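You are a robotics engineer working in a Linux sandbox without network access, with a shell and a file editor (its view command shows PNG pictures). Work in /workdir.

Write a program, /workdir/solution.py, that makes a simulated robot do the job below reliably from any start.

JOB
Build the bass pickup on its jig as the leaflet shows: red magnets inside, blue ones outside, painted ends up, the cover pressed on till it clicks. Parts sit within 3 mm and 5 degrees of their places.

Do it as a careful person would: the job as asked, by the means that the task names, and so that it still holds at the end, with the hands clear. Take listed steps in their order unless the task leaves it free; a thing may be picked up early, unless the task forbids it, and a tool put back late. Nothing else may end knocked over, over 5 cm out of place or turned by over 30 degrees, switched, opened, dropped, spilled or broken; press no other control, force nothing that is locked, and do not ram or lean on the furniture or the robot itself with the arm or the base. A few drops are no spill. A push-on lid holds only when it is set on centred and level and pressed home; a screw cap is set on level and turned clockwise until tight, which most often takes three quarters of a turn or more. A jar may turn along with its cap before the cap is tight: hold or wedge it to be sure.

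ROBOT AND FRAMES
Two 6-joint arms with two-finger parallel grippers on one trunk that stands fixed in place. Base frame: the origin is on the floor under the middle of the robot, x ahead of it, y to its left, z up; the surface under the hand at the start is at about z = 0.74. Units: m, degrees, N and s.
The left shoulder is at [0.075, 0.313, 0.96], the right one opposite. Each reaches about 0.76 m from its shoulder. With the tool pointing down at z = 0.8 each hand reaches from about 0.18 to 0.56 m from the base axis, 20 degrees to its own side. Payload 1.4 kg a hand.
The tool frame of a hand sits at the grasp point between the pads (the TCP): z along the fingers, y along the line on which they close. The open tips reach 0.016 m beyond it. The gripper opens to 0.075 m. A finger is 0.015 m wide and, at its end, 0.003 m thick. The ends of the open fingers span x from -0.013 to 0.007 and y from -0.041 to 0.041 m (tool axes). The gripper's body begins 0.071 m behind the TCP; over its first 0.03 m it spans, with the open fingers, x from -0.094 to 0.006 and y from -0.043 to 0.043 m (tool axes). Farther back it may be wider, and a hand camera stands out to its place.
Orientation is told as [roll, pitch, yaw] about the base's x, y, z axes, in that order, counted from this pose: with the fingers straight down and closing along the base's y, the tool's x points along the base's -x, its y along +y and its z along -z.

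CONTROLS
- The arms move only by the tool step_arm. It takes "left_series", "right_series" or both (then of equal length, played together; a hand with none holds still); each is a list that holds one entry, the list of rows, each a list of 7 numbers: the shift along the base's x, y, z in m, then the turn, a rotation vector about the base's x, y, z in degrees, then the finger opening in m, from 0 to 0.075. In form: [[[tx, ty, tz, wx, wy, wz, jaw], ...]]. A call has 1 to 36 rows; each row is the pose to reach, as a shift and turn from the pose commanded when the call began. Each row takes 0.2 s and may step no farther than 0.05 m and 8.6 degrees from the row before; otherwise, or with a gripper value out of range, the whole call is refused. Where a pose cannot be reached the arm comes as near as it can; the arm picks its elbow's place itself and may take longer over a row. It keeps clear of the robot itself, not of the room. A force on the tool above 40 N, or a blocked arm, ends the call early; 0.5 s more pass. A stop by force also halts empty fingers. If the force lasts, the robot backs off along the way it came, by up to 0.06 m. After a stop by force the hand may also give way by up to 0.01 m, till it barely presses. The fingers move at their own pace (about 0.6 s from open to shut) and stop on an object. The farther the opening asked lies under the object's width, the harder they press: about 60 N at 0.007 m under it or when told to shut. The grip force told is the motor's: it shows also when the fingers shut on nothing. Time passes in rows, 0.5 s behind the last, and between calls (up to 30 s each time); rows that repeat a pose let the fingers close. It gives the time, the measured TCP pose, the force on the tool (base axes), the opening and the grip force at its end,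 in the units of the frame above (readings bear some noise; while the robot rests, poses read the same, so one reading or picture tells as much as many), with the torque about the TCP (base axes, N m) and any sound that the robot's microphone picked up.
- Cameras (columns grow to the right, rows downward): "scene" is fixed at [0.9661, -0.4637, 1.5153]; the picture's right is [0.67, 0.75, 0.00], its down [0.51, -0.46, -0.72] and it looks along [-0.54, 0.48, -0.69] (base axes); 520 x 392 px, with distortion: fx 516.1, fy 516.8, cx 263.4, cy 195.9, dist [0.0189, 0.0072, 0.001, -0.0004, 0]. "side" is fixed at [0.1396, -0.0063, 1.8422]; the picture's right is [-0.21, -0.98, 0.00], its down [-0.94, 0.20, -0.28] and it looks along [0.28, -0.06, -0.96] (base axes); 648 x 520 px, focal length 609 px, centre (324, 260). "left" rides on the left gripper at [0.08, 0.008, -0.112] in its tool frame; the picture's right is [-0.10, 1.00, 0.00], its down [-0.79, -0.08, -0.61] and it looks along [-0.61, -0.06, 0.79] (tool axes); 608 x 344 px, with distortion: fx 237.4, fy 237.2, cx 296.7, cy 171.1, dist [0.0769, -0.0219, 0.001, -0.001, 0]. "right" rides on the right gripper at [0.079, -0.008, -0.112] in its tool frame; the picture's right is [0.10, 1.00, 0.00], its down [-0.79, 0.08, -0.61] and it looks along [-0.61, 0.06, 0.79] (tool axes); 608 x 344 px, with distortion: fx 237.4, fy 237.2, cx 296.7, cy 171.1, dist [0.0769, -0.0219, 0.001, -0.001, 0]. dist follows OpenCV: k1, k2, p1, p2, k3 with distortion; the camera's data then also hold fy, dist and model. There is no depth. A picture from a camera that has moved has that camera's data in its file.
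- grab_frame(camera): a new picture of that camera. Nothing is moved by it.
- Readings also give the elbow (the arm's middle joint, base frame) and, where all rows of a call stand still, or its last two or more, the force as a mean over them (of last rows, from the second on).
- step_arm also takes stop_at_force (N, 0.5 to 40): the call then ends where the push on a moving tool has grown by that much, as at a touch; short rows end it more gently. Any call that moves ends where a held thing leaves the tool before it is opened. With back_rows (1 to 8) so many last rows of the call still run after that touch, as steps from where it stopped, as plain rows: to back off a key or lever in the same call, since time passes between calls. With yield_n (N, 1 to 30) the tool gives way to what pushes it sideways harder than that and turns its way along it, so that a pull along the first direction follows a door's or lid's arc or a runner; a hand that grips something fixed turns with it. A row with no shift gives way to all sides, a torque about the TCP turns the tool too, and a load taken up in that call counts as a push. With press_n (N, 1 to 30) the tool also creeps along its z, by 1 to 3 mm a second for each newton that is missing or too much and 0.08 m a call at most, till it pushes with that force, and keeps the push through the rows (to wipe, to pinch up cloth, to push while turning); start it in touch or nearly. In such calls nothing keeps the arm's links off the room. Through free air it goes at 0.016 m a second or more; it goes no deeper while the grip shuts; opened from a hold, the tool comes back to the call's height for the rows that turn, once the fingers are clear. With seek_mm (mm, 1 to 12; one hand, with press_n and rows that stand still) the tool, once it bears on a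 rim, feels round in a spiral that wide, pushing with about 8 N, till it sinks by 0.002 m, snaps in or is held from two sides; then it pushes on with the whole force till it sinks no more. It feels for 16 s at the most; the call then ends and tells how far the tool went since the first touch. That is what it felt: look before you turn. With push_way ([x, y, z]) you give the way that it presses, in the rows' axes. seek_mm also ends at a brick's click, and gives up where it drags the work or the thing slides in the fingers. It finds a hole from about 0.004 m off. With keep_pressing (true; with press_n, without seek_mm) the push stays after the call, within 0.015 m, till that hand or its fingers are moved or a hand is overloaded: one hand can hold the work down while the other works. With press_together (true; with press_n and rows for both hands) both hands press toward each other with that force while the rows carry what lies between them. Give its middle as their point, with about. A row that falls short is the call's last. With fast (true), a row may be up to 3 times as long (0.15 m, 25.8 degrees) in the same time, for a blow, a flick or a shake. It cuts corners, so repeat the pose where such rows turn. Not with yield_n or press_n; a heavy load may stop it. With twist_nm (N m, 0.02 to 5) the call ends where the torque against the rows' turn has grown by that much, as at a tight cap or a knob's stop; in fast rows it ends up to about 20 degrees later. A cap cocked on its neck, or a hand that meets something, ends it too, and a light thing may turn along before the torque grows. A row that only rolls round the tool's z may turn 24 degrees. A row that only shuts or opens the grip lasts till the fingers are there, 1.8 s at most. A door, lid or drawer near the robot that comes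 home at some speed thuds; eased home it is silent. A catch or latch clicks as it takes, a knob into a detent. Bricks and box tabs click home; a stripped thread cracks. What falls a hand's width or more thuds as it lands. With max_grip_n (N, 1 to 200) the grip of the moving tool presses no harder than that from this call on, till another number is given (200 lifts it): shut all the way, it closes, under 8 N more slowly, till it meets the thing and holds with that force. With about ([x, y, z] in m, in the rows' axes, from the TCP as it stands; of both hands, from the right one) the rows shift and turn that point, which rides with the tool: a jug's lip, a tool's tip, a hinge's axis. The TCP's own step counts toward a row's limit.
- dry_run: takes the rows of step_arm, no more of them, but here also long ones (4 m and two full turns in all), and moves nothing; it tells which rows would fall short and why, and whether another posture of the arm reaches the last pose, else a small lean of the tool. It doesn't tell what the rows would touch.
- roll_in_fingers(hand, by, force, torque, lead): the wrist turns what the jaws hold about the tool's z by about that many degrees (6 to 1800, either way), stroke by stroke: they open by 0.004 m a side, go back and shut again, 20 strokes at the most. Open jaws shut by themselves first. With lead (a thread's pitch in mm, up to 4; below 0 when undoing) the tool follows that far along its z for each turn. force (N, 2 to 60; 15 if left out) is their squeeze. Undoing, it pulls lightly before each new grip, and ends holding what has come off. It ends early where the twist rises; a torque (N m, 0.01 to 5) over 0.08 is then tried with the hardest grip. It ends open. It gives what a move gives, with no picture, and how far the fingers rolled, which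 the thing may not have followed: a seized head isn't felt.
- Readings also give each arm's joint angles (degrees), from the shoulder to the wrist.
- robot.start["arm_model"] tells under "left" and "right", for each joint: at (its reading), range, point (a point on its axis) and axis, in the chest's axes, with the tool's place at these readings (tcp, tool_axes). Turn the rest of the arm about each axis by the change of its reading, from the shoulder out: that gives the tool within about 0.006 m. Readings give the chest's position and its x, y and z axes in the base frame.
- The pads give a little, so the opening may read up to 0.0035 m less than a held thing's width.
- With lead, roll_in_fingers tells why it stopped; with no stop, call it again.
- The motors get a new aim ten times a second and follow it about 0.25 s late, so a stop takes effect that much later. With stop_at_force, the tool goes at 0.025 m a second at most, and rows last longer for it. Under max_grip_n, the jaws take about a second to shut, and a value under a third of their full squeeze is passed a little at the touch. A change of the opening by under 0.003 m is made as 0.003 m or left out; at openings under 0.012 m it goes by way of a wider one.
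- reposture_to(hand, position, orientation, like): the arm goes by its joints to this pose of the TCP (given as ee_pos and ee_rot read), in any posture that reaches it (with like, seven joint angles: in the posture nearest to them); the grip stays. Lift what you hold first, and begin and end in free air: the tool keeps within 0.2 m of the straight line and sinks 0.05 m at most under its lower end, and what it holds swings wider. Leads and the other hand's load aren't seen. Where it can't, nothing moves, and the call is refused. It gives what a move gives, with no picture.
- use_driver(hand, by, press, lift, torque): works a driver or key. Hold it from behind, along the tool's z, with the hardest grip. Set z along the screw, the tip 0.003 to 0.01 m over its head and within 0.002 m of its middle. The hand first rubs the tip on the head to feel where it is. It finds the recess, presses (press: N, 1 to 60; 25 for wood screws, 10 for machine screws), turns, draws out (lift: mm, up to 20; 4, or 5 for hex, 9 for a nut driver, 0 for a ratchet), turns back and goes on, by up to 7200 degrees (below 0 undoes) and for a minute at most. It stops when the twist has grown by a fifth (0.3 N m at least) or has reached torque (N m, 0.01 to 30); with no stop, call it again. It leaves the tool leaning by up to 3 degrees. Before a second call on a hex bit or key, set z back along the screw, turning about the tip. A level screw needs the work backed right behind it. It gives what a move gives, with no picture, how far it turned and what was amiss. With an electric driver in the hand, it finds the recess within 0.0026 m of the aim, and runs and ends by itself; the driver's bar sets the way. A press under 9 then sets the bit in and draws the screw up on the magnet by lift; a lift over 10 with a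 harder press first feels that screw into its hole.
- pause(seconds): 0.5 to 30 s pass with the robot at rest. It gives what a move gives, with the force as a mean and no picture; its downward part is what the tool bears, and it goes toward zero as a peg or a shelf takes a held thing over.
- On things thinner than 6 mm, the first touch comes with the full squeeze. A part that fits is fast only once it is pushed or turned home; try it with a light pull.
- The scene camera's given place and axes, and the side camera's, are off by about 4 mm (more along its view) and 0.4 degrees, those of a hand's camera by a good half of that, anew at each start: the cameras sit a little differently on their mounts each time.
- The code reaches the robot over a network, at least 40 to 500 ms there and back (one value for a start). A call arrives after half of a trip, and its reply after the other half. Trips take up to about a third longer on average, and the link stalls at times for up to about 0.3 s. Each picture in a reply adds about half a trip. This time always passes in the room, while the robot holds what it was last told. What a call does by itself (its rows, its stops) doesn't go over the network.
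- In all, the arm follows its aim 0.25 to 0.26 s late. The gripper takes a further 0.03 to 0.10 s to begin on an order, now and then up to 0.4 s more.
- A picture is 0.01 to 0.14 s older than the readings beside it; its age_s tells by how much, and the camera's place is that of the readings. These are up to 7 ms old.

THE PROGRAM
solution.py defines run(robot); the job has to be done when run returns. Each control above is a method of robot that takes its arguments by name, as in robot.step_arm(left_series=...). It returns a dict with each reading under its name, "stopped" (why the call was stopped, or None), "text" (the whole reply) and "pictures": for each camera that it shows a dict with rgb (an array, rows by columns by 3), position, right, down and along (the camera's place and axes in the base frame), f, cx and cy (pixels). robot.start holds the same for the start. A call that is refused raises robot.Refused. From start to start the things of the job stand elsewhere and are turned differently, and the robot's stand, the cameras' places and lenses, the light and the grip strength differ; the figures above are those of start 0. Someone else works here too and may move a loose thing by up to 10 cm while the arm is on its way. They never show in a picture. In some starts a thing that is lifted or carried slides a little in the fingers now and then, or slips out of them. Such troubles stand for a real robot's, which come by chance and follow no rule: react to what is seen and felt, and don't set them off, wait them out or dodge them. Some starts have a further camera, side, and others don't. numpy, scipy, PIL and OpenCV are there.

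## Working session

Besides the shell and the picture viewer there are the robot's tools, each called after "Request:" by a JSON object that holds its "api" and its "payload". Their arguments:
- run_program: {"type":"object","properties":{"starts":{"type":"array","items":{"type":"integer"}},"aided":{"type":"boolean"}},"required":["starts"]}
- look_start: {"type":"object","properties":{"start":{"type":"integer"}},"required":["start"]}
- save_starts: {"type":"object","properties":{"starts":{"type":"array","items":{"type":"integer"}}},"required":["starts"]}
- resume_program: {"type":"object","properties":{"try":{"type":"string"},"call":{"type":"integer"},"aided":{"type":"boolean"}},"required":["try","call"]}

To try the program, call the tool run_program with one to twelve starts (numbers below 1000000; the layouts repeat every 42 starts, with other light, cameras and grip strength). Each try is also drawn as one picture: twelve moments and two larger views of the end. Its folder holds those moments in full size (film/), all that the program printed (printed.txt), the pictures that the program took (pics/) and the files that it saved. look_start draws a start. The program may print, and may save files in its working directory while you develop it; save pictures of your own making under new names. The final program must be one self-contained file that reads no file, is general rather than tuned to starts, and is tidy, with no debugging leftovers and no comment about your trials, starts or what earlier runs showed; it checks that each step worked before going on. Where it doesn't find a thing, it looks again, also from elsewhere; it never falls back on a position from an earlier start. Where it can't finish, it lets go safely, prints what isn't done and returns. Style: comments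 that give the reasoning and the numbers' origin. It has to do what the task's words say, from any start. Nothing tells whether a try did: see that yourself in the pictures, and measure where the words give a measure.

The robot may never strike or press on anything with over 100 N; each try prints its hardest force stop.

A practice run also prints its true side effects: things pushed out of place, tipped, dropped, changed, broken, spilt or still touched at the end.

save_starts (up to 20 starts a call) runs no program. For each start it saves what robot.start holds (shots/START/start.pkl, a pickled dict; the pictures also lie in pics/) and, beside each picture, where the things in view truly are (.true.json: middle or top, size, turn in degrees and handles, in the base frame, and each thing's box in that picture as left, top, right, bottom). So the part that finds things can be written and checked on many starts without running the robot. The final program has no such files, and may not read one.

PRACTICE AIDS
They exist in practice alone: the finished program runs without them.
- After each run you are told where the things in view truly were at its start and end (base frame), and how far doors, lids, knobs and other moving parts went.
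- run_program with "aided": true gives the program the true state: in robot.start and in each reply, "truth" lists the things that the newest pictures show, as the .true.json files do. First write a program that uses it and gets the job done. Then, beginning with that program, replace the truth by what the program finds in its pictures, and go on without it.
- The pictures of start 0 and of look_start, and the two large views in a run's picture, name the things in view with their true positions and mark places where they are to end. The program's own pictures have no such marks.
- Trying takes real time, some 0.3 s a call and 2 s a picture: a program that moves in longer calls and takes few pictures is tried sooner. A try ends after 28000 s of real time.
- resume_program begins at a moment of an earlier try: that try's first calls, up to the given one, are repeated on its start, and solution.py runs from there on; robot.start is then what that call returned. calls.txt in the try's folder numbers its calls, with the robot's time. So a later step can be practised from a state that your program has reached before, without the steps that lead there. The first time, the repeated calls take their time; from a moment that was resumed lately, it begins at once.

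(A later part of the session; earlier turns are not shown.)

```bash
cd /workdir && cat src/2_view.py src/2b_belief.py
```

```text
# ---------------------------------------------------------------- pictures

PLAN_STEP = 2.0                     # mm per cell in top views of the table
PLAN_X = np.arange(220.0, 800.0, PLAN_STEP)
PLAN_Y = np.arange(-640.0, 640.0, PLAN_STEP)
PLAN = np.stack(np.meshgrid(PLAN_X, PLAN_Y, indexing="ij"), -1)


def sample(image, pixels, smooth=cv2.INTER_LINEAR, border=cv2.BORDER_CONSTANT):
    """The image's values at pixels (... x n x 2)."""
    if pixels.size == 0:
        return np.zeros(pixels.shape[:-1] + image.shape[2:])
    grid = np.clip(pixels, -99, 9999).astype(np.float32).reshape(-1, pixels.shape[-2], 2)
    return cv2.remap(image, grid, None, smooth, borderMode=border).reshape(pixels.shape[:-1] + image.shape[2:])


class Fit:
    """Where a shape lies in a camera: pose, what the edges tell of its twist (an inverse
    covariance), the share of its edges and of its colour that were found, and the share in sight."""

    def __init__(self, pose, information=np.zeros((6, 6)), edges=0.0, colour=0.0, seen=0.0):
        self.pose, self.information = pose, information
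        self.edges, self.colour, self.seen = edges, colour, seen
        self.surprise = 0.0         # squared deviations from the expected pose, if there is one

    @property
    def good(self):
        return self.edges > 0.55 and self.colour > 0.25 and self.seen > 0.2 and self.surprise < 50

    @property
    def merit(self):
        return (self.edges + 0.3 * self.colour) * min(self.seen + 0.5, 1)


class Placed:
    """Something that has a pose in the room."""
    pose = None

    def nudge(self, twist):
        self.pose = self.pose @ from_twist(twist)


class View(Placed):
    """One picture of a hand camera. pose is the camera's best known place in the room. With
    gripper (the camera's pose on the tool, the opening) the hand's own parts are left out."""

    def __init__(self, picture, gripper=None, wood=None):
        self.image = np.asarray(picture["rgb"], np.float32)
        self.focal = np.array([picture["f"], picture.get("fy", picture["f"])])
        self.centre = np.array([picture["cx"], picture["cy"]])
        self.distortion = np.array(picture.get("dist", np.zeros(5)), float)
        self.clear = self._not_gripper(*gripper) if gripper else np.ones(self.image.shape[:2], np.float32)
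        self.tones, self.wood = self._tones(wood)
        self.held, self._likeness = [], {}      # held: the shape and pose of a part in the hand
        blurred = cv2.GaussianBlur(self.image, (0, 0), 1.3)
        across, down = (cv2.Sobel(blurred, -1, a, 1 - a) / 8 for a in (1, 0))
        self.slopes = np.dstack([(a * b).sum(2) * self.clear for a, b in ((across, across), (across, down), (down, down))])

    def project(self, points):
        """Pixels of points given in the camera's axes."""
        depth = np.maximum(points[..., 2], 1.0)
        x, y = points[..., 0] / depth, points[..., 1] / depth
        square = np.minimum(x * x + y * y, 3.0)         # the lens model folds back outside the picture
        k1, k2, p1, p2, k3 = self.distortion
        radial = 1 + square * (k1 + square * (k2 + square * k3))
        return np.stack([x * radial + 2 * p1 * x * y + p2 * (square + 2 * x * x),
                         y * radial + 2 * p2 * x * y + p1 * (square + 2 * y * y)], -1) * self.focal + self.centre

    def pixels(self, points):
        """Pixels of points given in the room."""
        return self.project((np.asarray(points) - self.pose[:3, 3]) @ self.pose[:3, :3])

    def ground(self, pixel, height):
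        """The point in the room at that height which the pixel shows."""
        ray = np.array([0.0, 0.0, 100.0])
        for _ in range(12):
            ray[:2] += 0.85 * ray[2] * (pixel - self.project(ray)) / self.focal
        ray = self.pose[:3, :3] @ ray
        return self.pose[:3, 3] + ray * (height - self.pose[2, 3]) / min(ray[2], -1e-3)

    def _not_gripper(self, mount, gap):
        solids = [np.array([(x, y, z) for x in (-95, 9) for y in (-57, 57) for z in (-61, -75)])]
        for side in (-1, 1):
            sections = [finger_section(z, gap, side) for z in FINGER[:, 0]]
            solids += [np.vstack(pair) for pair in zip(sections, sections[1:])]
        mask = np.ones(self.image.shape[:2], np.uint8)
        for solid in solids:
            outline = self.project(apply(inv(mount), solid)).round().astype(np.int32)
            cv2.fillConvexPoly(mask, cv2.convexHull(outline), 0)
        return cv2.erode(mask, np.ones((5, 5)), borderValue=0).astype(np.float32)

    def _tones(self, wood):
        """Each pixel's colour relative to the wood. The wood's hue is taken from a picture that
        is mostly table and then handed on; its brightness follows the camera's exposure."""
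        red, green, blue = np.log(cv2.GaussianBlur(self.image, (0, 0), 0.7) + 4).transpose(2, 0, 1)
        tones = np.dstack([red - green, blue - green, green])
        open_tones = tones[self.clear > 0]
        if wood is None:
            wood = np.median(open_tones[open_tones[:, 0] - open_tones[:, 1] > 0.25], 0)
        wooden = open_tones[(np.abs(open_tones - wood) < (0.07, 0.12, 0.7)).all(1)]
        if len(wooden) > 5000:
            wood = np.r_[wood[:2], np.percentile(wooden[:, 2], 65)]
        red, blue, green = (tones - wood).astype(np.float32).transpose(2, 0, 1)
        return np.dstack([red, blue, red + 0.65 * blue, green]), wood

    def likeness(self, colour):
        """How well each pixel matches a colour, from 0 to 1."""
        if colour not in self._likeness:
            low, high = np.float32(COLOURS[colour]).T
            inside = np.minimum(self.tones - low, high - self.tones) / COLOUR_SOFTNESS
            self._likeness[colour] = np.clip(0.5 + 0.5 * inside.min(2), 0, 1) * self.clear
        return self._likeness[colour]

    def shows(self, points, blockers=()):
        """Which points (camera axes) are in the picture and behind neither the gripper nor one
        of the blockers (shape, pose in the camera), each taken as a box."""
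        shown = (sample(self.clear, self.project(points)) > 0.99) & (points[:, 2] > 30)
        shown &= (points[:, :2] ** 2).sum(1) < 2.9 * points[:, 2] ** 2
        for shape, pose in blockers:
            back = inv(pose)
            rays = points @ back[:3, :3].T + 1e-9
            low, high = shape.corners(1.5)[[0, -1]] + [0.5 * UP, -0.7 * UP]
            a, b = (low - back[:3, 3]) / rays, (high - back[:3, 3]) / rays
            enter, leave = np.minimum(a, b).max(1), np.maximum(a, b).min(1)
            shown &= ~((enter < leave) & (enter < 1) & (leave > 0))
        return shown

    def outline(self, shape, pose, blockers=()):
        """The shape's edge points in sight: in its own axes, their pixels, the edge's normal in the
        picture, their weights, the share they make of all that face the camera, and the side of
        each normal that lies outside the shape."""
        local, along, face_a, face_b, wall = np.split(shape.edges[:, :15], 5, 1)
        crease, foot = shape.edges[:, 15:].T > 0
        to_eye = inv(pose)[:3, 3] - local
        sees_a, sees_b = (face_a * to_eye).sum(1) > 0, (face_b * to_eye).sum(1) > 0
        pixels = self.project(apply(pose, local))
        run = self.project(apply(pose, local + 0.1 * along)) - pixels
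        normals = run[:, ::-1] * (1, -1) / (norm(run, axis=1, keepdims=True) + 1e-9)
        # Rims less than 3.5 pixels apart blur into one edge, which lies less surely at the upper one.
        apart = np.abs(((self.project(apply(pose, local + wall)) - pixels) * normals).sum(1)) * sees_b
        merged = (apart < 3.5) & (apart > 0)
        weights = np.where(merged, 1 / (1 + (apart / 0.8) ** 2), np.where(foot, 0.3, 1.0))
        facing = ((sees_a != sees_b) | (sees_a & crease)) & ~(merged & foot)
        points = apply(pose, local)
        keep = facing & self.shows(points, blockers)
        outward = np.sign(((self.project(apply(pose, local + face_a + face_b)) - pixels) * normals).sum(1)) * (sees_a != sees_b)
        return local[keep], pixels[keep], normals[keep], weights[keep], keep.sum() / max(facing.sum(), 1), outward[keep]

    def edge_offsets(self, pixels, normals, reach):
        """How far along each normal the likeliest edge lies, and its steepness (levels per pixel)."""
        offsets = np.arange(-reach - 3, reach + 3.01, 0.5)
        sideways = np.array([-1.0, 0.0, 1.0])[:, None, None] * (normals[:, ::-1] * (1, -1))
        lines = (pixels + sideways)[:, :, None] + offsets[:, None] * normals[:, None]
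        profiles = sample(self.image, lines, cv2.INTER_CUBIC, cv2.BORDER_REPLICATE).mean(0)
        steep = 2 * norm(gaussian_filter1d(profiles, 1.4, axis=1, order=1), axis=2)[:, 5:-5]
        offsets = offsets[6:-6]
        before, here, after = steep[:, :-2], steep[:, 1:-1], steep[:, 2:]
        peaks = here * ((here >= before) & (here > after))
        best = np.arange(len(pixels)), (peaks * np.exp(-0.5 * (offsets / reach) ** 2)).argmax(1)
        bend = np.minimum(before[best] - 2 * here[best] + after[best], -1e-6)
        return offsets[best[1]] + np.clip(0.25 * (before[best] - after[best]) / bend, -0.25, 0.25), peaks[best]

    def facing(self, surface, pose, blockers):
        """Those of the points (with normals) that are in sight."""
        points, normals = np.split(surface, 2, 1)
        return points[(((inv(pose)[:3, 3] - points) * normals).sum(1) > 0) & self.shows(apply(pose, points), blockers)]

    def colour_at(self, colour, poses, points):
        if colour is None or len(points) == 0:
            return 0.5
        return sample(self.likeness(colour), self.project(apply(poses, points))).mean(-1)

    def search(self, shape, pose, covariance, blockers):
        """The pose, within the covariance, that best fits the patch of colour and the blurred
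        edges. Found by drawing many poses and narrowing in on the best of them. The colour
        pulls from afar and so leads at first; the edges are more exact and take over."""
        random = np.random.default_rng(0)
        mean, scatter, stiffness = np.zeros(6), 1.5 * covariance, inv(covariance)
        for count, lead in zip((900, 600, 500, 400, 300, 300, 250, 200, 200, 150, 150, 150), np.linspace(1, 0.2, 12)):
            middle = pose @ from_twist(mean)
            local, _, normals = self.outline(shape, middle, blockers)[:3]
            if len(local) < 8:
                break
            local, (across, down) = local[::1 + len(local) // 110], normals[::1 + len(local) // 110].T
            twists = mean + random.standard_normal((count, 6)) @ np.linalg.cholesky(scatter).T
            poses = pose @ from_twist(twists)
            slopes = sample(self.slopes, self.project(apply(poses, local)))
            steep = np.sqrt(np.abs(slopes[..., 0] * across ** 2 + 2 * slopes[..., 1] * across * down + slopes[..., 2] * down ** 2))
            inside, outside = (self.colour_at(shape.colour, poses, self.facing(surface, middle, blockers))
                               for surface in (shape.skin, shape.halo))
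            scores = (steep / (steep + 8)).mean(1) + lead * (inside - outside) - 0.004 * ((twists @ stiffness) * twists).sum(1)
            best = twists[np.argsort(-scores)[:max(count // 20, 20)]]
            mean, scatter = best.mean(0), 0.75 * np.cov(best.T) + 0.25 * scatter
        return pose @ from_twist(mean)

    def polish(self, shape, start, expected, covariance, blockers):
        """Robust least squares on the edges from the start pose, held toward the expected one.
        The outline's swell is a seventh unknown, lest it pass for nearness."""
        pose, nudges = start, np.eye(6) * [0.01, 0.01, 0.01, 1e-4, 1e-4, 1e-4]
        stiffness = block_diag(inv(covariance), shape.swell ** -2)
        for reach in (3.0, 2.0, 1.5, 1.5):
            local, pixels, normals, weights, seen, outward = self.outline(shape, pose, blockers)
            if len(local) < 8:
                return Fit(expected)
            offsets, steep = self.edge_offsets(pixels, normals, reach)
            moved = self.project(apply(pose @ from_twist(nudges), local)) - pixels
            slopes = np.c_[(moved * normals).sum(2).T / np.diag(nudges), outward]
            # Neighbouring points share their errors, so all together count as 30 of 0.25 pixel.
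            trust = weights * np.clip((steep - 3) / 9, 0, 1) * min(1, 30 / len(local)) / 0.25 ** 2
            prior, change = np.r_[to_twist(inv(expected) @ pose), 0], np.zeros(7)
            for width in reach * np.array([0.6, 0.4, 0.3, 0.25, 0.25]):
                robust = trust / (1 + ((offsets - slopes @ change) / width) ** 2)
                told = slopes.T @ (slopes * robust[:, None])
                change = np.linalg.solve(told + stiffness, slopes.T @ (robust * offsets) - stiffness @ prior)
            pose = pose @ from_twist(change[:6])
        information = told[:6, :6] - np.outer(told[6, :6], told[6, :6]) / (told + stiffness)[6, 6]
        found = (np.abs(offsets - slopes @ change) < 0.5 + 0.3 / np.sqrt(weights)) & (steep > 4)
        colour = self.colour_at(shape.colour, pose, self.facing(shape.skin, pose, blockers))
        note_swell(self, shape, change[6])
        return Fit(pose, information, np.average(found, weights=np.sqrt(weights)), colour, seen)

    def fit(self, shape, expected, covariance, blockers=()):
        """Measures a shape that is expected at a pose (camera axes) with that covariance."""
        near = self.polish(shape, expected, expected, covariance, blockers)
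        if near.seen == 0 or near.edges > 0.9:
            return near
        far = self.polish(shape, self.search(shape, expected, covariance, blockers), expected, covariance, blockers)
        return far if far.merit > near.merit else near

    def spots(self, colour):
        """The middles of lone patches of a colour that have about the size of a magnet's end."""
        likeness = self.likeness(colour)
        count, labels, boxes, middles = cv2.connectedComponentsWithStats((likeness > 0.5).astype(np.uint8))
        spots = []
        for label in range(1, count):
            if boxes[label, 4] < 6:
                continue
            rows, columns = np.nonzero(labels == label)
            middle = self.ground(middles[label], TABLE + 18)
            sight = self.pose[:3, 3] - middle
            across = np.cross(sight, self.pose[:3, 1]) / norm(np.cross(sight, self.pose[:3, 1]))
            axes = self.pixels(middle + [across, np.cross(sight, across) / norm(sight)]) - middles[label]
            extent = 4 * np.sqrt(np.linalg.eigvalsh(np.cov((np.c_[columns, rows] @ inv(axes)).T)).clip(0))
            if 8 < extent[1] < 18 and extent[0] > 2.5:
                spots.append(middles[label])
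        return np.array(spots).reshape(-1, 2)


def top_view(views, colour, height):
    """A map of the table at a height: +1 where the views show the colour, -1 where they show
    bare wood, -0.3 for other things (which may lie on top) and 0 where none of them sees."""
    total, count = np.zeros(PLAN.shape[:2], np.float32), np.zeros(PLAN.shape[:2], np.float32)
    for view in views:
        pixels = view.pixels(np.dstack([PLAN, np.full(PLAN.shape[:2], height)]))
        total += sample(1.3 * view.likeness(colour) - 0.7 * view.likeness("wood") - 0.3 * view.clear, pixels)
        count += sample(view.clear, pixels)
    return total / np.maximum(count, 1)


def patches(views, shape, height, count):
    """The level poses at that height in which the shape's top best covers its colour, with
    something else all round it, best first. Their y points away from the robot, as the boards' does."""
    length, width, thickness = shape.size
    plan = top_view(views, shape.colour, height + thickness)
    radius = int((np.hypot(length, width) / 2 + 14) / PLAN_STEP)
    x, y = np.mgrid[-radius:radius + 1, -radius:radius + 1] * PLAN_STEP
    yaws, scores = np.arange(-180, 0, 7.5) * DEG, []
    for yaw in yaws:
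        outside = np.maximum(np.abs(x * np.cos(yaw) + y * np.sin(yaw)) - length / 2,
                             np.abs(y * np.cos(yaw) - x * np.sin(yaw)) - width / 2)
        body, rim = (outside < -1) & (outside > -25), (outside > 2) & (outside < 12)
        scores.append(cv2.filter2D(plan, -1, body / body.sum(), borderType=cv2.BORDER_CONSTANT)
                      - cv2.filter2D(plan.clip(0), -1, rim / rim.sum(), borderType=cv2.BORDER_CONSTANT))
    best, turn, found = np.max(scores, 0), np.argmax(scores, 0), []
    while len(found) < count and best.max() > 0.05:
        cell = np.unravel_index(best.argmax(), best.shape)
        found.append(flat(*PLAN[cell], height, yaws[turn[cell]]))
        best[norm(PLAN - PLAN[cell], axis=2) < 0.8 * width] = 0
    return found


# ---------------------------------------------------------------- what is believed

class Belief:
    """One Kalman filter over all that is in doubt: the joints' offsets, the things' poses and
    the cameras' poses in the pictures still in use. Each such item has six numbers and a method
    nudge. Whatever is measured in a picture thus also corrects the arm that took it."""

    def __init__(self):
        self.items, self.doubt = [], np.zeros((0, 0))

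    def slots(self, item):
        return 6 * self.items.index(item) + np.arange(6)

    def rates(self, *sources):
        rates = np.zeros((6, len(self.doubt)))
        for item, block in sources:
            rates[:, self.slots(item)] = block
        return rates

    def drop(self, item):
        if item in self.items:
            self.doubt = np.delete(np.delete(self.doubt, self.slots(item), 0), self.slots(item), 1)
            self.items.remove(item)

    def add(self, item, covariance, *sources):
        """Takes in an item with a doubt of its own and that of its sources (item, rates)."""
        self.drop(item)
        rates = self.rates(*sources)
        shared = rates @ self.doubt
        self.doubt = np.block([[self.doubt, shared.T], [shared, shared @ rates.T + covariance]])
        self.items.append(item)

    def loosen(self, item, covariance):
        self.doubt[np.ix_(self.slots(item), self.slots(item))] += covariance

    def fade(self, offsets, kept):
        offsets.values = offsets.values * kept
        self.doubt[self.slots(offsets)] *= kept
        self.doubt[:, self.slots(offsets)] *= kept
        self.loosen(offsets, offsets.covariance * (1 - kept ** 2))

    def between(self, view, thing):
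        """How the thing's pose in the view depends on all items, and its covariance. To that
        comes what a fit is off by however sharp the picture, more so from afar."""
        rates = self.rates((thing, np.eye(6)), (view, -carried(view.pose, thing.pose)))
        distance = norm((view.pose - thing.pose)[:3, 3])
        return rates, rates @ self.doubt @ rates.T + spread(0.1, 0.1, 0.2, 0.3, 0.15, 0.1) * (distance / 150) ** 2

    def learn(self, view, thing, fit):
        """Takes in a fit that was held toward the expected pose with the covariance above."""
        rates, covariance = self.between(view, thing)
        gain, rest = self.doubt @ rates.T, fit.pose
        for _ in range(2):          # twice, as large turns are not quite linear
            weighed = np.linalg.solve(covariance, to_twist(inv(thing.pose) @ view.pose @ rest))
            for item, change in zip(self.items, (gain @ weighed).reshape(-1, 6)):
                item.nudge(change)
            rest = rest @ from_twist((rates @ gain - covariance) @ weighed)
        self.doubt -= gain @ fit.information @ inv(covariance @ fit.information + np.eye(6)) @ gain.T
        self.doubt = (self.doubt + self.doubt.T) / 2
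```

```bash
cd /workdir && cat src/3_arm.py src/4_world.py
```

```text
# ---------------------------------------------------------------- the arms

JOINTS = [0, 1, 3, 4, 5, 6]         # of the seven readings the third is no joint

# How far each joint trails its aim while it slides (friction over stiffness), as measured.
LAG = np.array([0.45, 1.35, 0.8, 0.7, 0.72, 0.65]) * DEG
SHOULDER, WRIST = np.eye(6)[1], np.array([0, 0, 0, 1, 1, 1])
STIFFNESS = np.array([80, 80, 80, 10, 10, 10]) * 1000.0     # N mm per radian, from pushes on the table


class Offsets:
    """What is to be added to the readings of six joints."""

    def __init__(self, covariance):
        self.values, self.covariance = np.zeros(6), covariance

    def nudge(self, change):
        self.values = self.values + change


class Arm:
    """One arm: its kinematics, its camera, and moves that allow for the joints' friction."""

    def __init__(self, robot, name, belief):
        self.robot, self.name, self.belief, self.side = robot, name, belief, 1 if name == "left" else -1
        start = robot.start
        model, chest = start["arm_model"][name], np.eye(4)
        chest[:3, :3], chest[:3, 3] = np.transpose(start["chest axes"]), 1000 * np.array(start["chest position"])
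        self.zero, self.limits = (np.array(model[key])[JOINTS] * DEG for key in ("at", "range"))
        self.points = apply(chest, 1000 * np.array(model["point"])[JOINTS])
        self.axes = np.array(model["axis"])[JOINTS] @ chest[:3, :3].T
        self.axes /= norm(self.axes, axis=1, keepdims=True)
        self.generators = np.zeros((6, 4, 4))
        self.generators[:, :3, :3] = np.cross(np.eye(3), self.axes[:, None])
        self.generators[:, :3, 3] = np.cross(self.points, self.axes)
        self.rest = chest @ rigid(1000 * np.array(model["tcp"]), turn_of(np.transpose(model["tool_axes"])))

        # The readings are off by a few mm but by up to 6 degrees at the fingertips, as the task
        # says. Fixed joint offsets of that effect explain it, but for a share that goes with posture.
        working = np.array([10, 45, 70, 65, 90, 10]) * DEG
        per_twist = inv(self.rates(self.forward(working)[0], working))
        self.bias = Offsets(per_twist @ spread(4, 4, 4, 2.2, 2.8, 3) @ per_twist.T)
        self.sag = Offsets(np.eye(6) * (0.3 * DEG) ** 2)
        for offsets in (self.bias, self.sag):
            belief.add(offsets, offsets.covariance)
        self.snapped = False                # whether a snap has been heard
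        self.take_reading(start)
        self.aim, self.last_seen = self.q.copy(), self.q.copy()
        self.command, self.command_known = self.forward(self.q)[0], False
        self.lags = np.array([LAG, LAG])    # backward and forward
        self.opening, self.wood = 75.0, None
        self.load = self.hold = self.gripped = None     # the part in the hand; its pose on the tool now and at first
        self.told_mounts, self.mount, self.mount_seen = [], None, False
        self.take_picture(start["pictures"][name])

    # -- kinematics

    def forward(self, q):
        """The tool's pose at joint angles q (... x 6), and each joint's axis and a point on it."""
        pose, axes, points = np.eye(4), [], []
        angles = (q - self.zero)[..., None, None]
        for j, generator in enumerate(self.generators):
            angle = angles[..., j, :, :]
            pose = pose @ (np.eye(4) + np.sin(angle) * generator + (1 - np.cos(angle)) * (generator @ generator))
            axes.append(pose[..., :3, :3] @ self.axes[j])
            points.append(point(pose, self.points[j]))
        return pose @ self.rest, np.stack(axes, -2), np.stack(points, -2)

    def inverse(self, poses, q=None):
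        """Joint angles for the pose(s), regardless of limits, and how far they miss (mm).
        Without a first guess it starts from a bent arm that points at the pose."""
        if q is None:
            reach = poses[..., :2, 3] - self.points[0, :2]
            swing = -np.arctan2(reach[..., 1], reach[..., 0])
            roll = swing + np.arctan2(poses[..., 0, 1], poses[..., 1, 1])
            q = np.stack(np.broadcast_arrays(swing, 50 * DEG, 75 * DEG, 55 * DEG, 90 * DEG, roll), -1)
        for _ in range(25):
            pose, axes, points = self.forward(q)
            error = np.concatenate([(poses - pose)[..., :3, 3], 200 * turn_of(poses @ np.swapaxes(pose * [1, 1, 1, 0], -1, -2))], -1)
            if np.abs(error).max() < 0.01:
                break
            rates = np.concatenate([np.cross(axes, pose[..., None, :3, 3] - points), 200 * axes], -1)
            change = np.linalg.solve(rates @ np.swapaxes(rates, -1, -2) + 20 * np.eye(6), rates @ error[..., None])[..., 0]
            q = q + change * np.minimum(1, 0.4 / (np.abs(change).max(-1, keepdims=True) + 1e-9))
        return (q + np.pi) % (2 * np.pi) - np.pi, norm(error, axis=-1)

    def true(self, q=None):
        """The true joint angles at the readings q (by default the present ones)."""
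        return (self.q if q is None else q) + self.bias.values + self.sag.values

    def pose(self, q=None):
        """Where the tool truly is when the joints read q."""
        return self.forward(self.true(q))[0]

    def rates(self, target, angles):
        """The twist of a pose that rides with the tool, per unit turn of each joint."""
        _, axes, points = self.forward(angles)
        return np.hstack([np.cross(axes, target[:3, 3] - points) @ target[:3, :3], axes @ target[:3, :3]]).T

    def joints(self, poses, near=None):
        """The readings at which the tool is truly at the pose(s), and the room left to the
        nearest limit in degrees (below 0: out of reach). The elbow is straight at 14 degrees;
        within 12 degrees of that it no longer governs the reach, so that counts as its limit."""
        shift = self.bias.values + self.sag.values
        q, miss = self.inverse(poses, None if near is None else near + shift)
        q = q - shift
        low, high = q + np.minimum(shift, 0), q + np.maximum(shift, 0)      # of reading and true angle
        room = np.minimum(low - self.limits[:, 0], self.limits[:, 1] - high).min(-1)
        room = np.minimum(room, (low[..., 2] - 26 * DEG) / 2)
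        return q, np.where(miss < 0.5, room / DEG, -99.0)

    def spheres(self, q, in_tool):
        """Spheres that ride with the tool, in the room, and the wrist's motor on either side."""
        pose, axes, _ = self.forward(self.true(q))
        motors = point(pose, (-44, 0, -166))[..., None, :] + np.array([[-65], [65]]) * axes[..., 4:5, :]
        middles = np.concatenate([apply(pose, in_tool[:, :3]), motors], -2)
        return np.concatenate([middles, np.broadcast_to(np.r_[in_tool[:, 3], 36, 36][:, None], middles.shape[:-1] + (1,))], -1)

    # -- readings and pictures

    def call(self, control, **arguments):
        try:
            return getattr(self.robot, control)(**arguments)
        except self.robot.Refused as refusal:
            raise Trouble(f"{control} was refused: {refusal}") from None

    def take_reading(self, reply):
        self.reply = reply
        self.q = np.array(reply[self.name + "_joint angles"])[JOINTS] * DEG
        self.gap = 1000 * reply[self.name + "_finger_gap"]
        self.snapped |= bool(re.search("heard:.*(snap|click)", reply.get("text", "")))

    def take_picture(self, picture):
        """The camera's place, as told with a picture, shows whether a joint has slipped since the
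        last reading. Its told place on the tool is the mean of all so far. It truly sits a few mm
        off that; its picture of the wide open fingers tells by how much."""
        axes = np.transpose([picture["right"], picture["down"], picture["along"]])
        camera = rigid(1000 * np.array(picture["position"]), turn_of(axes))
        tool = self.forward(self.q)[0]
        self.told_mounts.append(to_twist(inv(tool) @ camera))
        told = from_twist(np.mean(self.told_mounts, 0))
        rates, doubt = self.rates(tool, self.q), spread(0.4, 0.4, 0.4, 0.03, 0.03, 0.03) / (0.15 * DEG) ** 2
        self.q = self.q + rates.T @ np.linalg.solve(rates @ rates.T + doubt, to_twist(inv(tool) @ camera @ inv(told)))
        if not self.mount_seen:
            fit = View(picture).fit(finger_shape(self.gap), inv(told), spread(2.5, 2.5, 2.5, 0.1, 0.1, 0.1))
            self.mount_seen = self.gap > 70 and fit.edges > 0.85
            self.mount = inv(fit.pose) if self.mount_seen else told

    def look(self):
        """Takes a picture. The posture's share of the offsets fades as the joints move on."""
        picture = self.call("grab_frame", camera=self.name)["pictures"][self.name]
        self.take_picture(picture)
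        self.belief.fade(self.sag, np.exp(-0.015 - np.abs(self.q - self.last_seen).max() / (40 * DEG)))
        view = View(picture, (self.mount, self.gap), self.wood)
        view.pose, self.wood, self.last_seen = self.pose() @ self.mount, view.wood, self.q.copy()
        rates = self.rates(view.pose, self.true())
        self.belief.add(view, spread(0.05, 0.05, 0.05, 0.01, 0.01, 0.01), (self.bias, rates), (self.sag, rates))
        return view

    # -- moves

    def send(self, aims, **options):
        """Gives the joints these aims, one per row. Returns whether all rows ran."""
        chain = [self.aim]
        for aim in aims:            # a row may be 50 mm and 8.6 degrees long
            step = to_twist(inv(self.forward(chain[-1])[0]) @ self.forward(aim)[0])
            chain += list(np.linspace(chain[-1], aim, int(max(norm(step[:3]) / 45, norm(step[3:]) / (7.5 * DEG))) + 2)[1:])
        chain = np.array(chain[1:])
        while len(chain):           # a call has 36 rows at most, and its turns stay unambiguous
            poses = self.forward(chain[:36])[0]
            turns = turn_of(poses @ inv(self.command)) / DEG
            count = np.r_[norm(turns, axis=1) > 100, True].argmax()
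            rows = np.c_[(poses - self.command)[:, :3, 3] / 1000, turns, np.full(len(poses), self.opening / 1000)]
            self.take_reading(self.call("step_arm", **{self.name + "_series": [rows[:count].tolist()]}, **options))
            self.aim, self.command, chain = chain[count - 1], poses[count - 1], chain[count:]
            if self.reply["stopped"] or "out of reach" in self.reply["text"]:
                self.aim, self.command, self.command_known = self.q.copy(), self.forward(self.q)[0], False
                return False
        return True

    def follow(self, path, pace=30.0, free=True):
        """Goes along a path of readings at up to pace mm a row, easing in and out. Each joint's
        aim leads by its lag, so that the joint itself keeps to the path. The lags differ by a third
        between arms and postures, so they are learnt from moves that end in free air."""
        path = np.vstack([self.q, path])
        poses = self.forward(path)[0]
        steps = to_twist(inv(poses[:-1]) @ poses[1:])
        along = np.r_[0, np.cumsum(np.maximum(norm(steps[:, :3], axis=1), 250 * norm(steps[:, 3:], axis=1)) + 1e-6)]
        count = int(1.3 * along[-1] / pace) + 4
        speeds = np.minimum(np.minimum(np.arange(1, count + 1) / 2, np.arange(count, 0, -1) ** 2 / 16), 1)
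        marks = np.r_[0, np.cumsum(speeds)] / speeds.sum() * along[-1]
        rows = np.transpose([np.interp(marks, along, joint) for joint in path.T])
        aims, ways, runs = [], np.zeros(6), np.zeros(6)
        for row, step in zip(rows[1:], np.diff(rows, axis=0)):
            ways = np.where(np.abs(step) > 0.01 * DEG, np.sign(step), ways)
            runs = np.where(runs * ways > 0, runs, 0) + step
            aims.append(self.within_limits(row + self.bearing(row) + ways * self.lags[(ways > 0) * 1, range(6)]))
        done = self.send(aims + aims[-1:])
        if done and free:
            self.learn_lags(0.3 * np.array([-1 * (runs < -0.8 * DEG), runs > 0.8 * DEG]) * (rows[-1] - self.q))
        return done

    def learn_lags(self, changes):
        self.lags = np.clip(self.lags + changes, 0.3 * LAG, 2 * LAG)

    def lead(self, q, local, force):
        """How far the aims must lead the joints to exert a force at a point of the tool."""
        pose, axes, points = self.forward(self.true(q))
        return (np.cross(point(pose, local) - points, force) * axes).sum(1) / STIFFNESS

    def bearing(self, q):
        """The lead that bears the part in the hand; the robot bears its own weight by itself."""
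        return self.lead(q, self.hold[:3, 3], WEIGHT[self.load.shape.colour] * UP) if self.load else np.zeros(6)

    def settle_command(self):
        """Rows count from the commanded pose, which isn't told, neither at the start nor after a
        stop. A move by the joints to where the hand already is sets it."""
        if not self.command_known:
            self.aim, self.command = self.q.copy(), self.forward(self.q)[0]
            angles = Rotation.from_matrix((self.command @ FINGERS_DOWN)[:3, :3]).as_euler("xyz", degrees=True)
            self.take_reading(self.call("reposture_to", hand=self.name, position=(self.command[:3, 3] / 1000).tolist(),
                                        orientation=angles.tolist(), like=self.reply[self.name + "_joint angles"]))
            self.command_known = True

    def within_limits(self, q):
        return np.clip(q, *(self.limits + [0.3 * DEG, -0.3 * DEG]).T)

    def line(self, start, end):
        """The readings along the straight line between two poses, as far as the limits allow."""
        turn, shift = turn_of(end @ inv(start)), (end - start)[:3, 3]
        shares = np.linspace(0, 1, int(norm(shift) / 12) + 3)[1:, None]
        poses = rigid(turn=shares * turn) @ start
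        poses[:, :3, 3] = start[:3, 3] + shares * shift
        return self.within_limits(self.joints(poses)[0])

    def slide_to(self, pose, pace=12.0, free=True):
        return self.follow(self.line(self.pose(), pose), pace, free)

    def trim(self, change):
        """Turns wrist joints by less than they would jump if simply told to. Their aims swing
        about the goal, ever less, which leaves them within 0.15 degrees of it. The other joints
        are aimed at where they are, so they stick."""
        goal, moving = self.q + change, change != 0
        swings = np.r_[np.linspace(2.2, 1, 13) * (-1) ** np.arange(13), 0]
        leads = (self.lags[1] - self.lags[0]) / 2 + np.outer(swings, LAG)
        done = self.send(self.within_limits(goal + self.bearing(goal) + leads * moving))
        self.learn_lags(0.5 * np.outer((-1, 1), (goal - self.q) * moving))
        return done

    def dip(self, angle):
        """Lowers the hand by the shoulder alone."""
        aims = self.q + self.bearing(self.q) + np.outer([0.5, 0.85, 1, 1], SHOULDER * angle) + SHOULDER * self.lags[1]
        return self.send(self.within_limits(aims))

    def pushing(self, q, local, force):
        """The aims with which a point of the tool presses down. The joints are so soft that a
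        hard push takes a command far beyond the tool, and at 150 mm the arm counts as blocked.
        So the push slants as much as it takes to stay under that, up to what friction holds."""
        def aims(vector):
            return self.within_limits(q + self.lead(q, local, vector) + SHOULDER * self.lags[1])

        def beyond(vector):
            return (self.forward(aims(vector))[0] - self.forward(q)[0])[:3, 3]

        outward = -beyond(-force * UP) * (1, 1, 0)
        for slant in np.arange(0, 0.51, 0.025):
            vector = force * (slant * outward / norm(outward) - UP)
            if norm(beyond(vector)) < 138:
                break
        note_swell(self, None, (slant, norm(beyond(vector))))
        return aims(vector)

    def push(self, local, force, change=np.zeros(6), wiggle=0.0):
        """Presses down with a point of the tool, on what it touches or nearly so. With wiggle
        (in lags) the wrist's aims go round meanwhile, so that it yields to a lead-in."""
        aim, rounds = self.pushing(self.q + change, local, force), np.arange(12) * np.pi / 2
        circles = np.c_[np.zeros((12, 3)), np.cos(rounds), np.sin(rounds), np.cos(0.75 * rounds)] * LAG * wiggle
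        return self.send(self.within_limits(np.vstack([np.linspace(self.aim, aim, 4)[1:], aim + circles[:12 if wiggle else 1], aim])))

    def ease(self):
        """Takes back any push."""
        return self.send(self.within_limits(np.linspace(self.aim, self.q + self.bearing(self.q), 5)[1:]))

    def grip(self, opening, **options):
        """Moves the fingers alone, with the joints at ease; the rows give them time."""
        self.opening = float(np.clip(opening, 0, 75))
        return self.send([self.within_limits(self.q)] * 4, **options)

    def body(self):
        """Spheres that fill the hand and points on the part in it, in the tool's axes."""
        spheres = hand_spheres(max(self.gap, self.opening))
        if self.load is None:
            return spheres
        length, width, height = self.load.shape.size
        box = [(x, y, z) for x in np.linspace(-length / 2, length / 2, 9) for y in (-width / 2, 0, width / 2) for z in (0, height)]
        return np.vstack([spheres, np.c_[apply(self.hold, box), np.zeros(len(box))]])


# ---------------------------------------------------------------- the things on the table

# How far a thing may be from where it is put down in the belief (x, y, z in mm, then degrees).
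ANYWHERE_LEVEL = spread(40, 40, 0.2, 0.05, 0.05, 15)
GUESSED_LEVEL = spread(7, 7, 0.3, 0.2, 0.2, 5)          # from its patch of colour alone
GUESSED_LEANING = spread(7, 7, 6, 12, 10, 7)            # likewise, and perhaps propped on an edge
SIGHTED_LEVEL = spread(3, 3, 0.1, 0.05, 0.05, 2)        # from its edges, in one picture from afar
SIGHTED_LEANING = spread(2, 2, 3, 6, 4, 3)
SIGHTED_UPRIGHT = spread(2.5, 2.5, 0.5, 0.3, 0.3, 0.01)
SIGHTED_LYING = spread(0.4, 3, 1.5, 8, 0.5, 0.01)
SEATED = spread(0.25, 0.25, 0.2, 0.3, 0.1, 0.25)        # the play of a part on its pins


class Thing(Placed):
    def __init__(self, name, shape):
        self.name, self.shape = name, shape
        self.former = []            # the pose that it had when it was lost sight of, if any


class Bench:
    """What is known of the table and the things on it."""

    def __init__(self):
        self.belief = Belief()
        self.jig = Thing("jig", JIG)
        self.boards = [Thing("plate board", PLATE_BOARD), Thing("magnet board", MAGNET_BOARD)]
        self.plates = [Thing(name, shape) for name, shape in (("baseplate", BASEPLATE), ("coil", COIL), ("top plate", TOP_PLATE), ("cover", COVER))]
        self.magnets = [Thing(colour + " magnet", UPRIGHT_MAGNET[colour]) for colour in ("blue", "red", "red", "blue")]
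        self.leaflet = None

    def known(self):
        return [thing for thing in [self.jig] + self.boards + self.plates + self.magnets if thing.pose is not None]

    def put(self, thing, pose, covariance, beside=None):
        """Notes a thing at a pose that is known, within the covariance, relative to another."""
        sources = [(beside, carried(beside.pose, pose))] if beside else []
        thing.pose = pose
        self.belief.add(thing, covariance, *sources)

    def forget(self, thing):
        if thing.pose is not None:
            thing.former, thing.pose = [thing.pose], None
            self.belief.drop(thing)

    def blockers(self, view, but=None):
        return view.held + [(thing.shape, inv(view.pose) @ thing.pose) for thing in self.known() if thing is not but]

    def measure(self, view, thing, start=None, slack=np.zeros((6, 6))):
        """Measures a thing and learns from it, if it is found where it may be; returns the fit.
        start: where in the camera it was sighted. slack: how far it may have been moved."""
        expected, blockers = inv(view.pose) @ thing.pose, self.blockers(view, thing)
        covariance = self.belief.between(view, thing)[1] + slack
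        if start is None:
            fit = view.fit(thing.shape, expected, covariance, blockers)
        else:
            fit = view.polish(thing.shape, start, expected, covariance, blockers)
        surprise = to_twist(inv(expected) @ fit.pose)
        fit.surprise = surprise @ np.linalg.solve(covariance, surprise)
        if fit.good:
            self.belief.loosen(thing, slack)
            self.belief.learn(view, thing, fit)
        return fit

    def sight_jig(self, view):
        """Looks for the jig all over a picture whose camera may be degrees off. The patch of
        colour gives the direction to it well, but not the distance."""
        jig, fits = self.jig, []
        for guess in patches([view], JIG, TABLE, 3):
            guess = inv(view.pose) @ guess
            away = np.r_[inv(guess)[:3, 3], 0, 0, 0]
            fits.append(view.fit(JIG, guess, spread(5, 5, 2, 3, 3, 5) + np.outer(away, away) * 0.06 ** 2, self.blockers(view, jig)))
        for fit in sorted(fits, key=lambda fit: -fit.merit):
            pose = view.pose @ fit.pose
            if fit.good and fit.edges > 0.75 and fit.seen > 0.4:
                if jig.pose is None:
                    self.put(jig, flat(*pose[:2, 3], TABLE, yaw_of(pose)), ANYWHERE_LEVEL)
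                if self.measure(view, jig, fit.pose).good:
                    return True
        return False

    def locate(self, views, shape, guesses, covariance):
        """The pose, near one of the guesses, that the views bear out best, and how well."""
        best = (None, 0.0)
        for guess in guesses:
            shown = [view.outline(shape, inv(view.pose) @ guess)[4] / norm((view.pose - guess)[:3, 3]) for view in views]
            nearest = [views[k] for k in np.argsort(shown)[::-1][:4] if shown[k] > 0]
            for view in nearest[:3]:
                fit = view.fit(shape, inv(view.pose) @ guess, covariance, self.blockers(view))
                if fit.good:
                    pose, support = view.pose @ fit.pose, 0.0
                    for other in nearest:
                        expected = inv(other.pose) @ pose
                        check = other.polish(shape, expected, expected, spread(1.5, 1.5, 1.5, 0.7, 0.7, 0.7), self.blockers(other))
                        support += check.seen * (check.edges + 0.3 * check.colour - 0.6)
                    best = max(best, (pose, support), key=lambda found: found[1])
        return best

    def find_slabs(self, views):
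        """Finds the plates and boards that aren't known. The boards come last, as the plates
        hide much of them. Whatever is found also helps to place the pictures."""
        for thing in self.plates + self.boards:
            if thing.pose is None:
                level = thing in self.boards
                guesses = thing.former + patches(views, thing.shape, TABLE if level else TABLE + 11, 3)
                pose, support = self.locate(views, thing.shape, guesses, GUESSED_LEVEL if level else GUESSED_LEANING)
                if support > 0.3:
                    pose = flat(*pose[:2, 3], TABLE, yaw_of(pose)) if level else pose
                    self.put(thing, pose, SIGHTED_LEVEL if level else SIGHTED_LEANING, self.jig)
                    for view in views:
                        self.measure(view, thing)

    def floor(self, place):
        """The height at which a magnet would rest at this place."""
        heights = [TABLE]
        for thing in self.known():
            local, shape = point(inv(thing.pose), place), thing.shape
            if thing not in self.magnets and (np.abs(local[:2]) < shape.size[:2] / 2 - 1).all():
                in_hole = any(np.hypot(local[0] - x, local[1] - y) < radius for x, y, radius in shape.holes if radius > 6)
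                depth = in_hole * (MAGNET_HOLE_DEPTH if thing in self.boards else shape.size[2])
                heights.append(point(thing.pose, (*local[:2], shape.size[2] - depth))[2])
        return max(heights)

    def painted_ends(self, views, colour):
        """Points at which several views agree on a spot of the colour, the best borne out first."""
        spots, found = [view.spots(colour) for view in views], []
        for view, pixels in zip(views, spots):
            for pixel in pixels:
                points = np.array([view.ground(pixel, TABLE + height) for height in range(2, 60, 2)])
                votes = np.zeros(len(points))
                for other, seen in zip(views, spots):
                    miss = norm(other.pixels(points)[:, None] - seen, axis=2).min(1, initial=99)
                    shown = other.shows(apply(inv(other.pose), points + UP), self.blockers(other))
                    near = norm(points - other.pose[:3, 3], axis=1) < 380
                    votes += np.where(miss < 5, 1 - (miss / 6) ** 2, -0.5 * shown * near)
                found.append((votes.max(), points[votes.argmax()]))
        return [place for votes, place in sorted(found, key=lambda item: -item[0]) if votes > 1.3]

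    def find_magnets(self, views):
        """Finds the magnets that aren't known. One whose paint is near the floor is lying."""
        for colour, upright in UPRIGHT_MAGNET.items():
            wanted = [magnet for magnet in self.magnets if magnet.pose is None and magnet.shape.colour == colour]
            length = upright.size[2]
            for place in self.painted_ends(views, colour) if wanted else []:
                ends = [point(magnet.pose, (0, 0, magnet.shape.size[2] - 2)) for magnet in self.magnets if magnet.pose is not None]
                if not wanted or self.on_leaflet(place) or any(norm((end - place)[:2]) < 10 for end in ends):
                    continue
                floor = self.floor(place)
                if place[2] - floor > 14:
                    wanted[0].shape = upright
                    self.put(wanted.pop(0), flat(*place[:2], floor), SIGHTED_UPRIGHT, self.jig)
                    continue
                on_side = rigid(turn=(0, np.pi / 2, 0)) @ rigid((0, 0, 2 - length))
                guesses = [flat(*place[:2], floor + 6, yaw) @ on_side for yaw in np.arange(0, 360, 30) * DEG]
                pose, support = self.locate(views, LYING_MAGNET[colour], guesses, SIGHTED_LYING)
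                if support > 0.3:
                    wanted[0].shape = LYING_MAGNET[colour]
                    self.put(wanted.pop(0), pose, SIGHTED_LYING, self.jig)

    def find_leaflet(self, views):
        """The leaflet's foot is the first band of paper beyond the jig that is wider than the
        jig. Its ends are where wood is seen again; unseen table counts as leaflet."""
        paper = cv2.blur(top_view(views, "paper", TABLE), (3, 5), anchor=(1, 0))
        beyond = PLAN_X > self.jig.pose[0, 3] + 72
        rows = np.flatnonzero(beyond & ((paper > 0.55).sum(1) * PLAN_STEP > 260))
        foot, right, left = self.jig.pose[0, 3] + 80, PLAN_Y[0], PLAN_Y[-1]
        if len(rows):
            band = paper[rows[0] + 1]
            middle = np.median(PLAN_Y[paper[rows[0]] > 0.55])
            foot = PLAN_X[rows[0]] - 2
            right = PLAN_Y[(band < -0.5) & (PLAN_Y < middle)].max(initial=right)
            left = PLAN_Y[(band < -0.5) & (PLAN_Y > middle)].min(initial=left)
        # It leans back by 26 degrees and is 320 mm high; its stand is behind it.
        pose = rigid((foot, (left + right) / 2, TABLE), (0, 26 * DEG, 0)) @ rigid((75, 0, 0))
        self.leaflet = Thing("leaflet", Shape((150, left - right, 320), None))
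        self.put(self.leaflet, pose, SEATED, self.jig)

    def on_leaflet(self, place):
        return (np.abs(point(inv(self.leaflet.pose), place)[:2]) < self.leaflet.shape.size[:2] / 2 + 3).all()

    def clearance(self, spheres, but=None, table=TABLE):
        """The least distance between each set of spheres (... x n x 4: middle, radius) and the
        table or anything on it. Things count as boxes with round upright edges."""
        middles, radii = np.float32(spheres[..., :3]), np.float32(spheres[..., 3])
        least = (middles[..., 2] - table - radii).min(-1)
        for thing in self.known() + [self.leaflet] * (self.leaflet is not None):
            (length, width, height), back = thing.shape.size, np.float32(inv(thing.pose))
            boxes = [(0, 0, height / 2, length, width, height, thing.shape.corner)]
            boxes += [(x, y, height + high / 2, long, wide, high, 0) for x, y, long, wide, high in thing.shape.posts]
            local = middles @ back[:3, :3].T + back[:3, 3]
            for box in np.float32(boxes) if thing is not but else []:
                x, y, z = np.moveaxis(np.abs(local - box[:3]) - box[3:6] / 2, -1, 0)
                side = np.hypot((x + box[6]).clip(0), (y + box[6]).clip(0)) - box[6]
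                least = np.minimum(least, (np.hypot(side.clip(0), z.clip(0)) - radii).min(-1))
        return least
```

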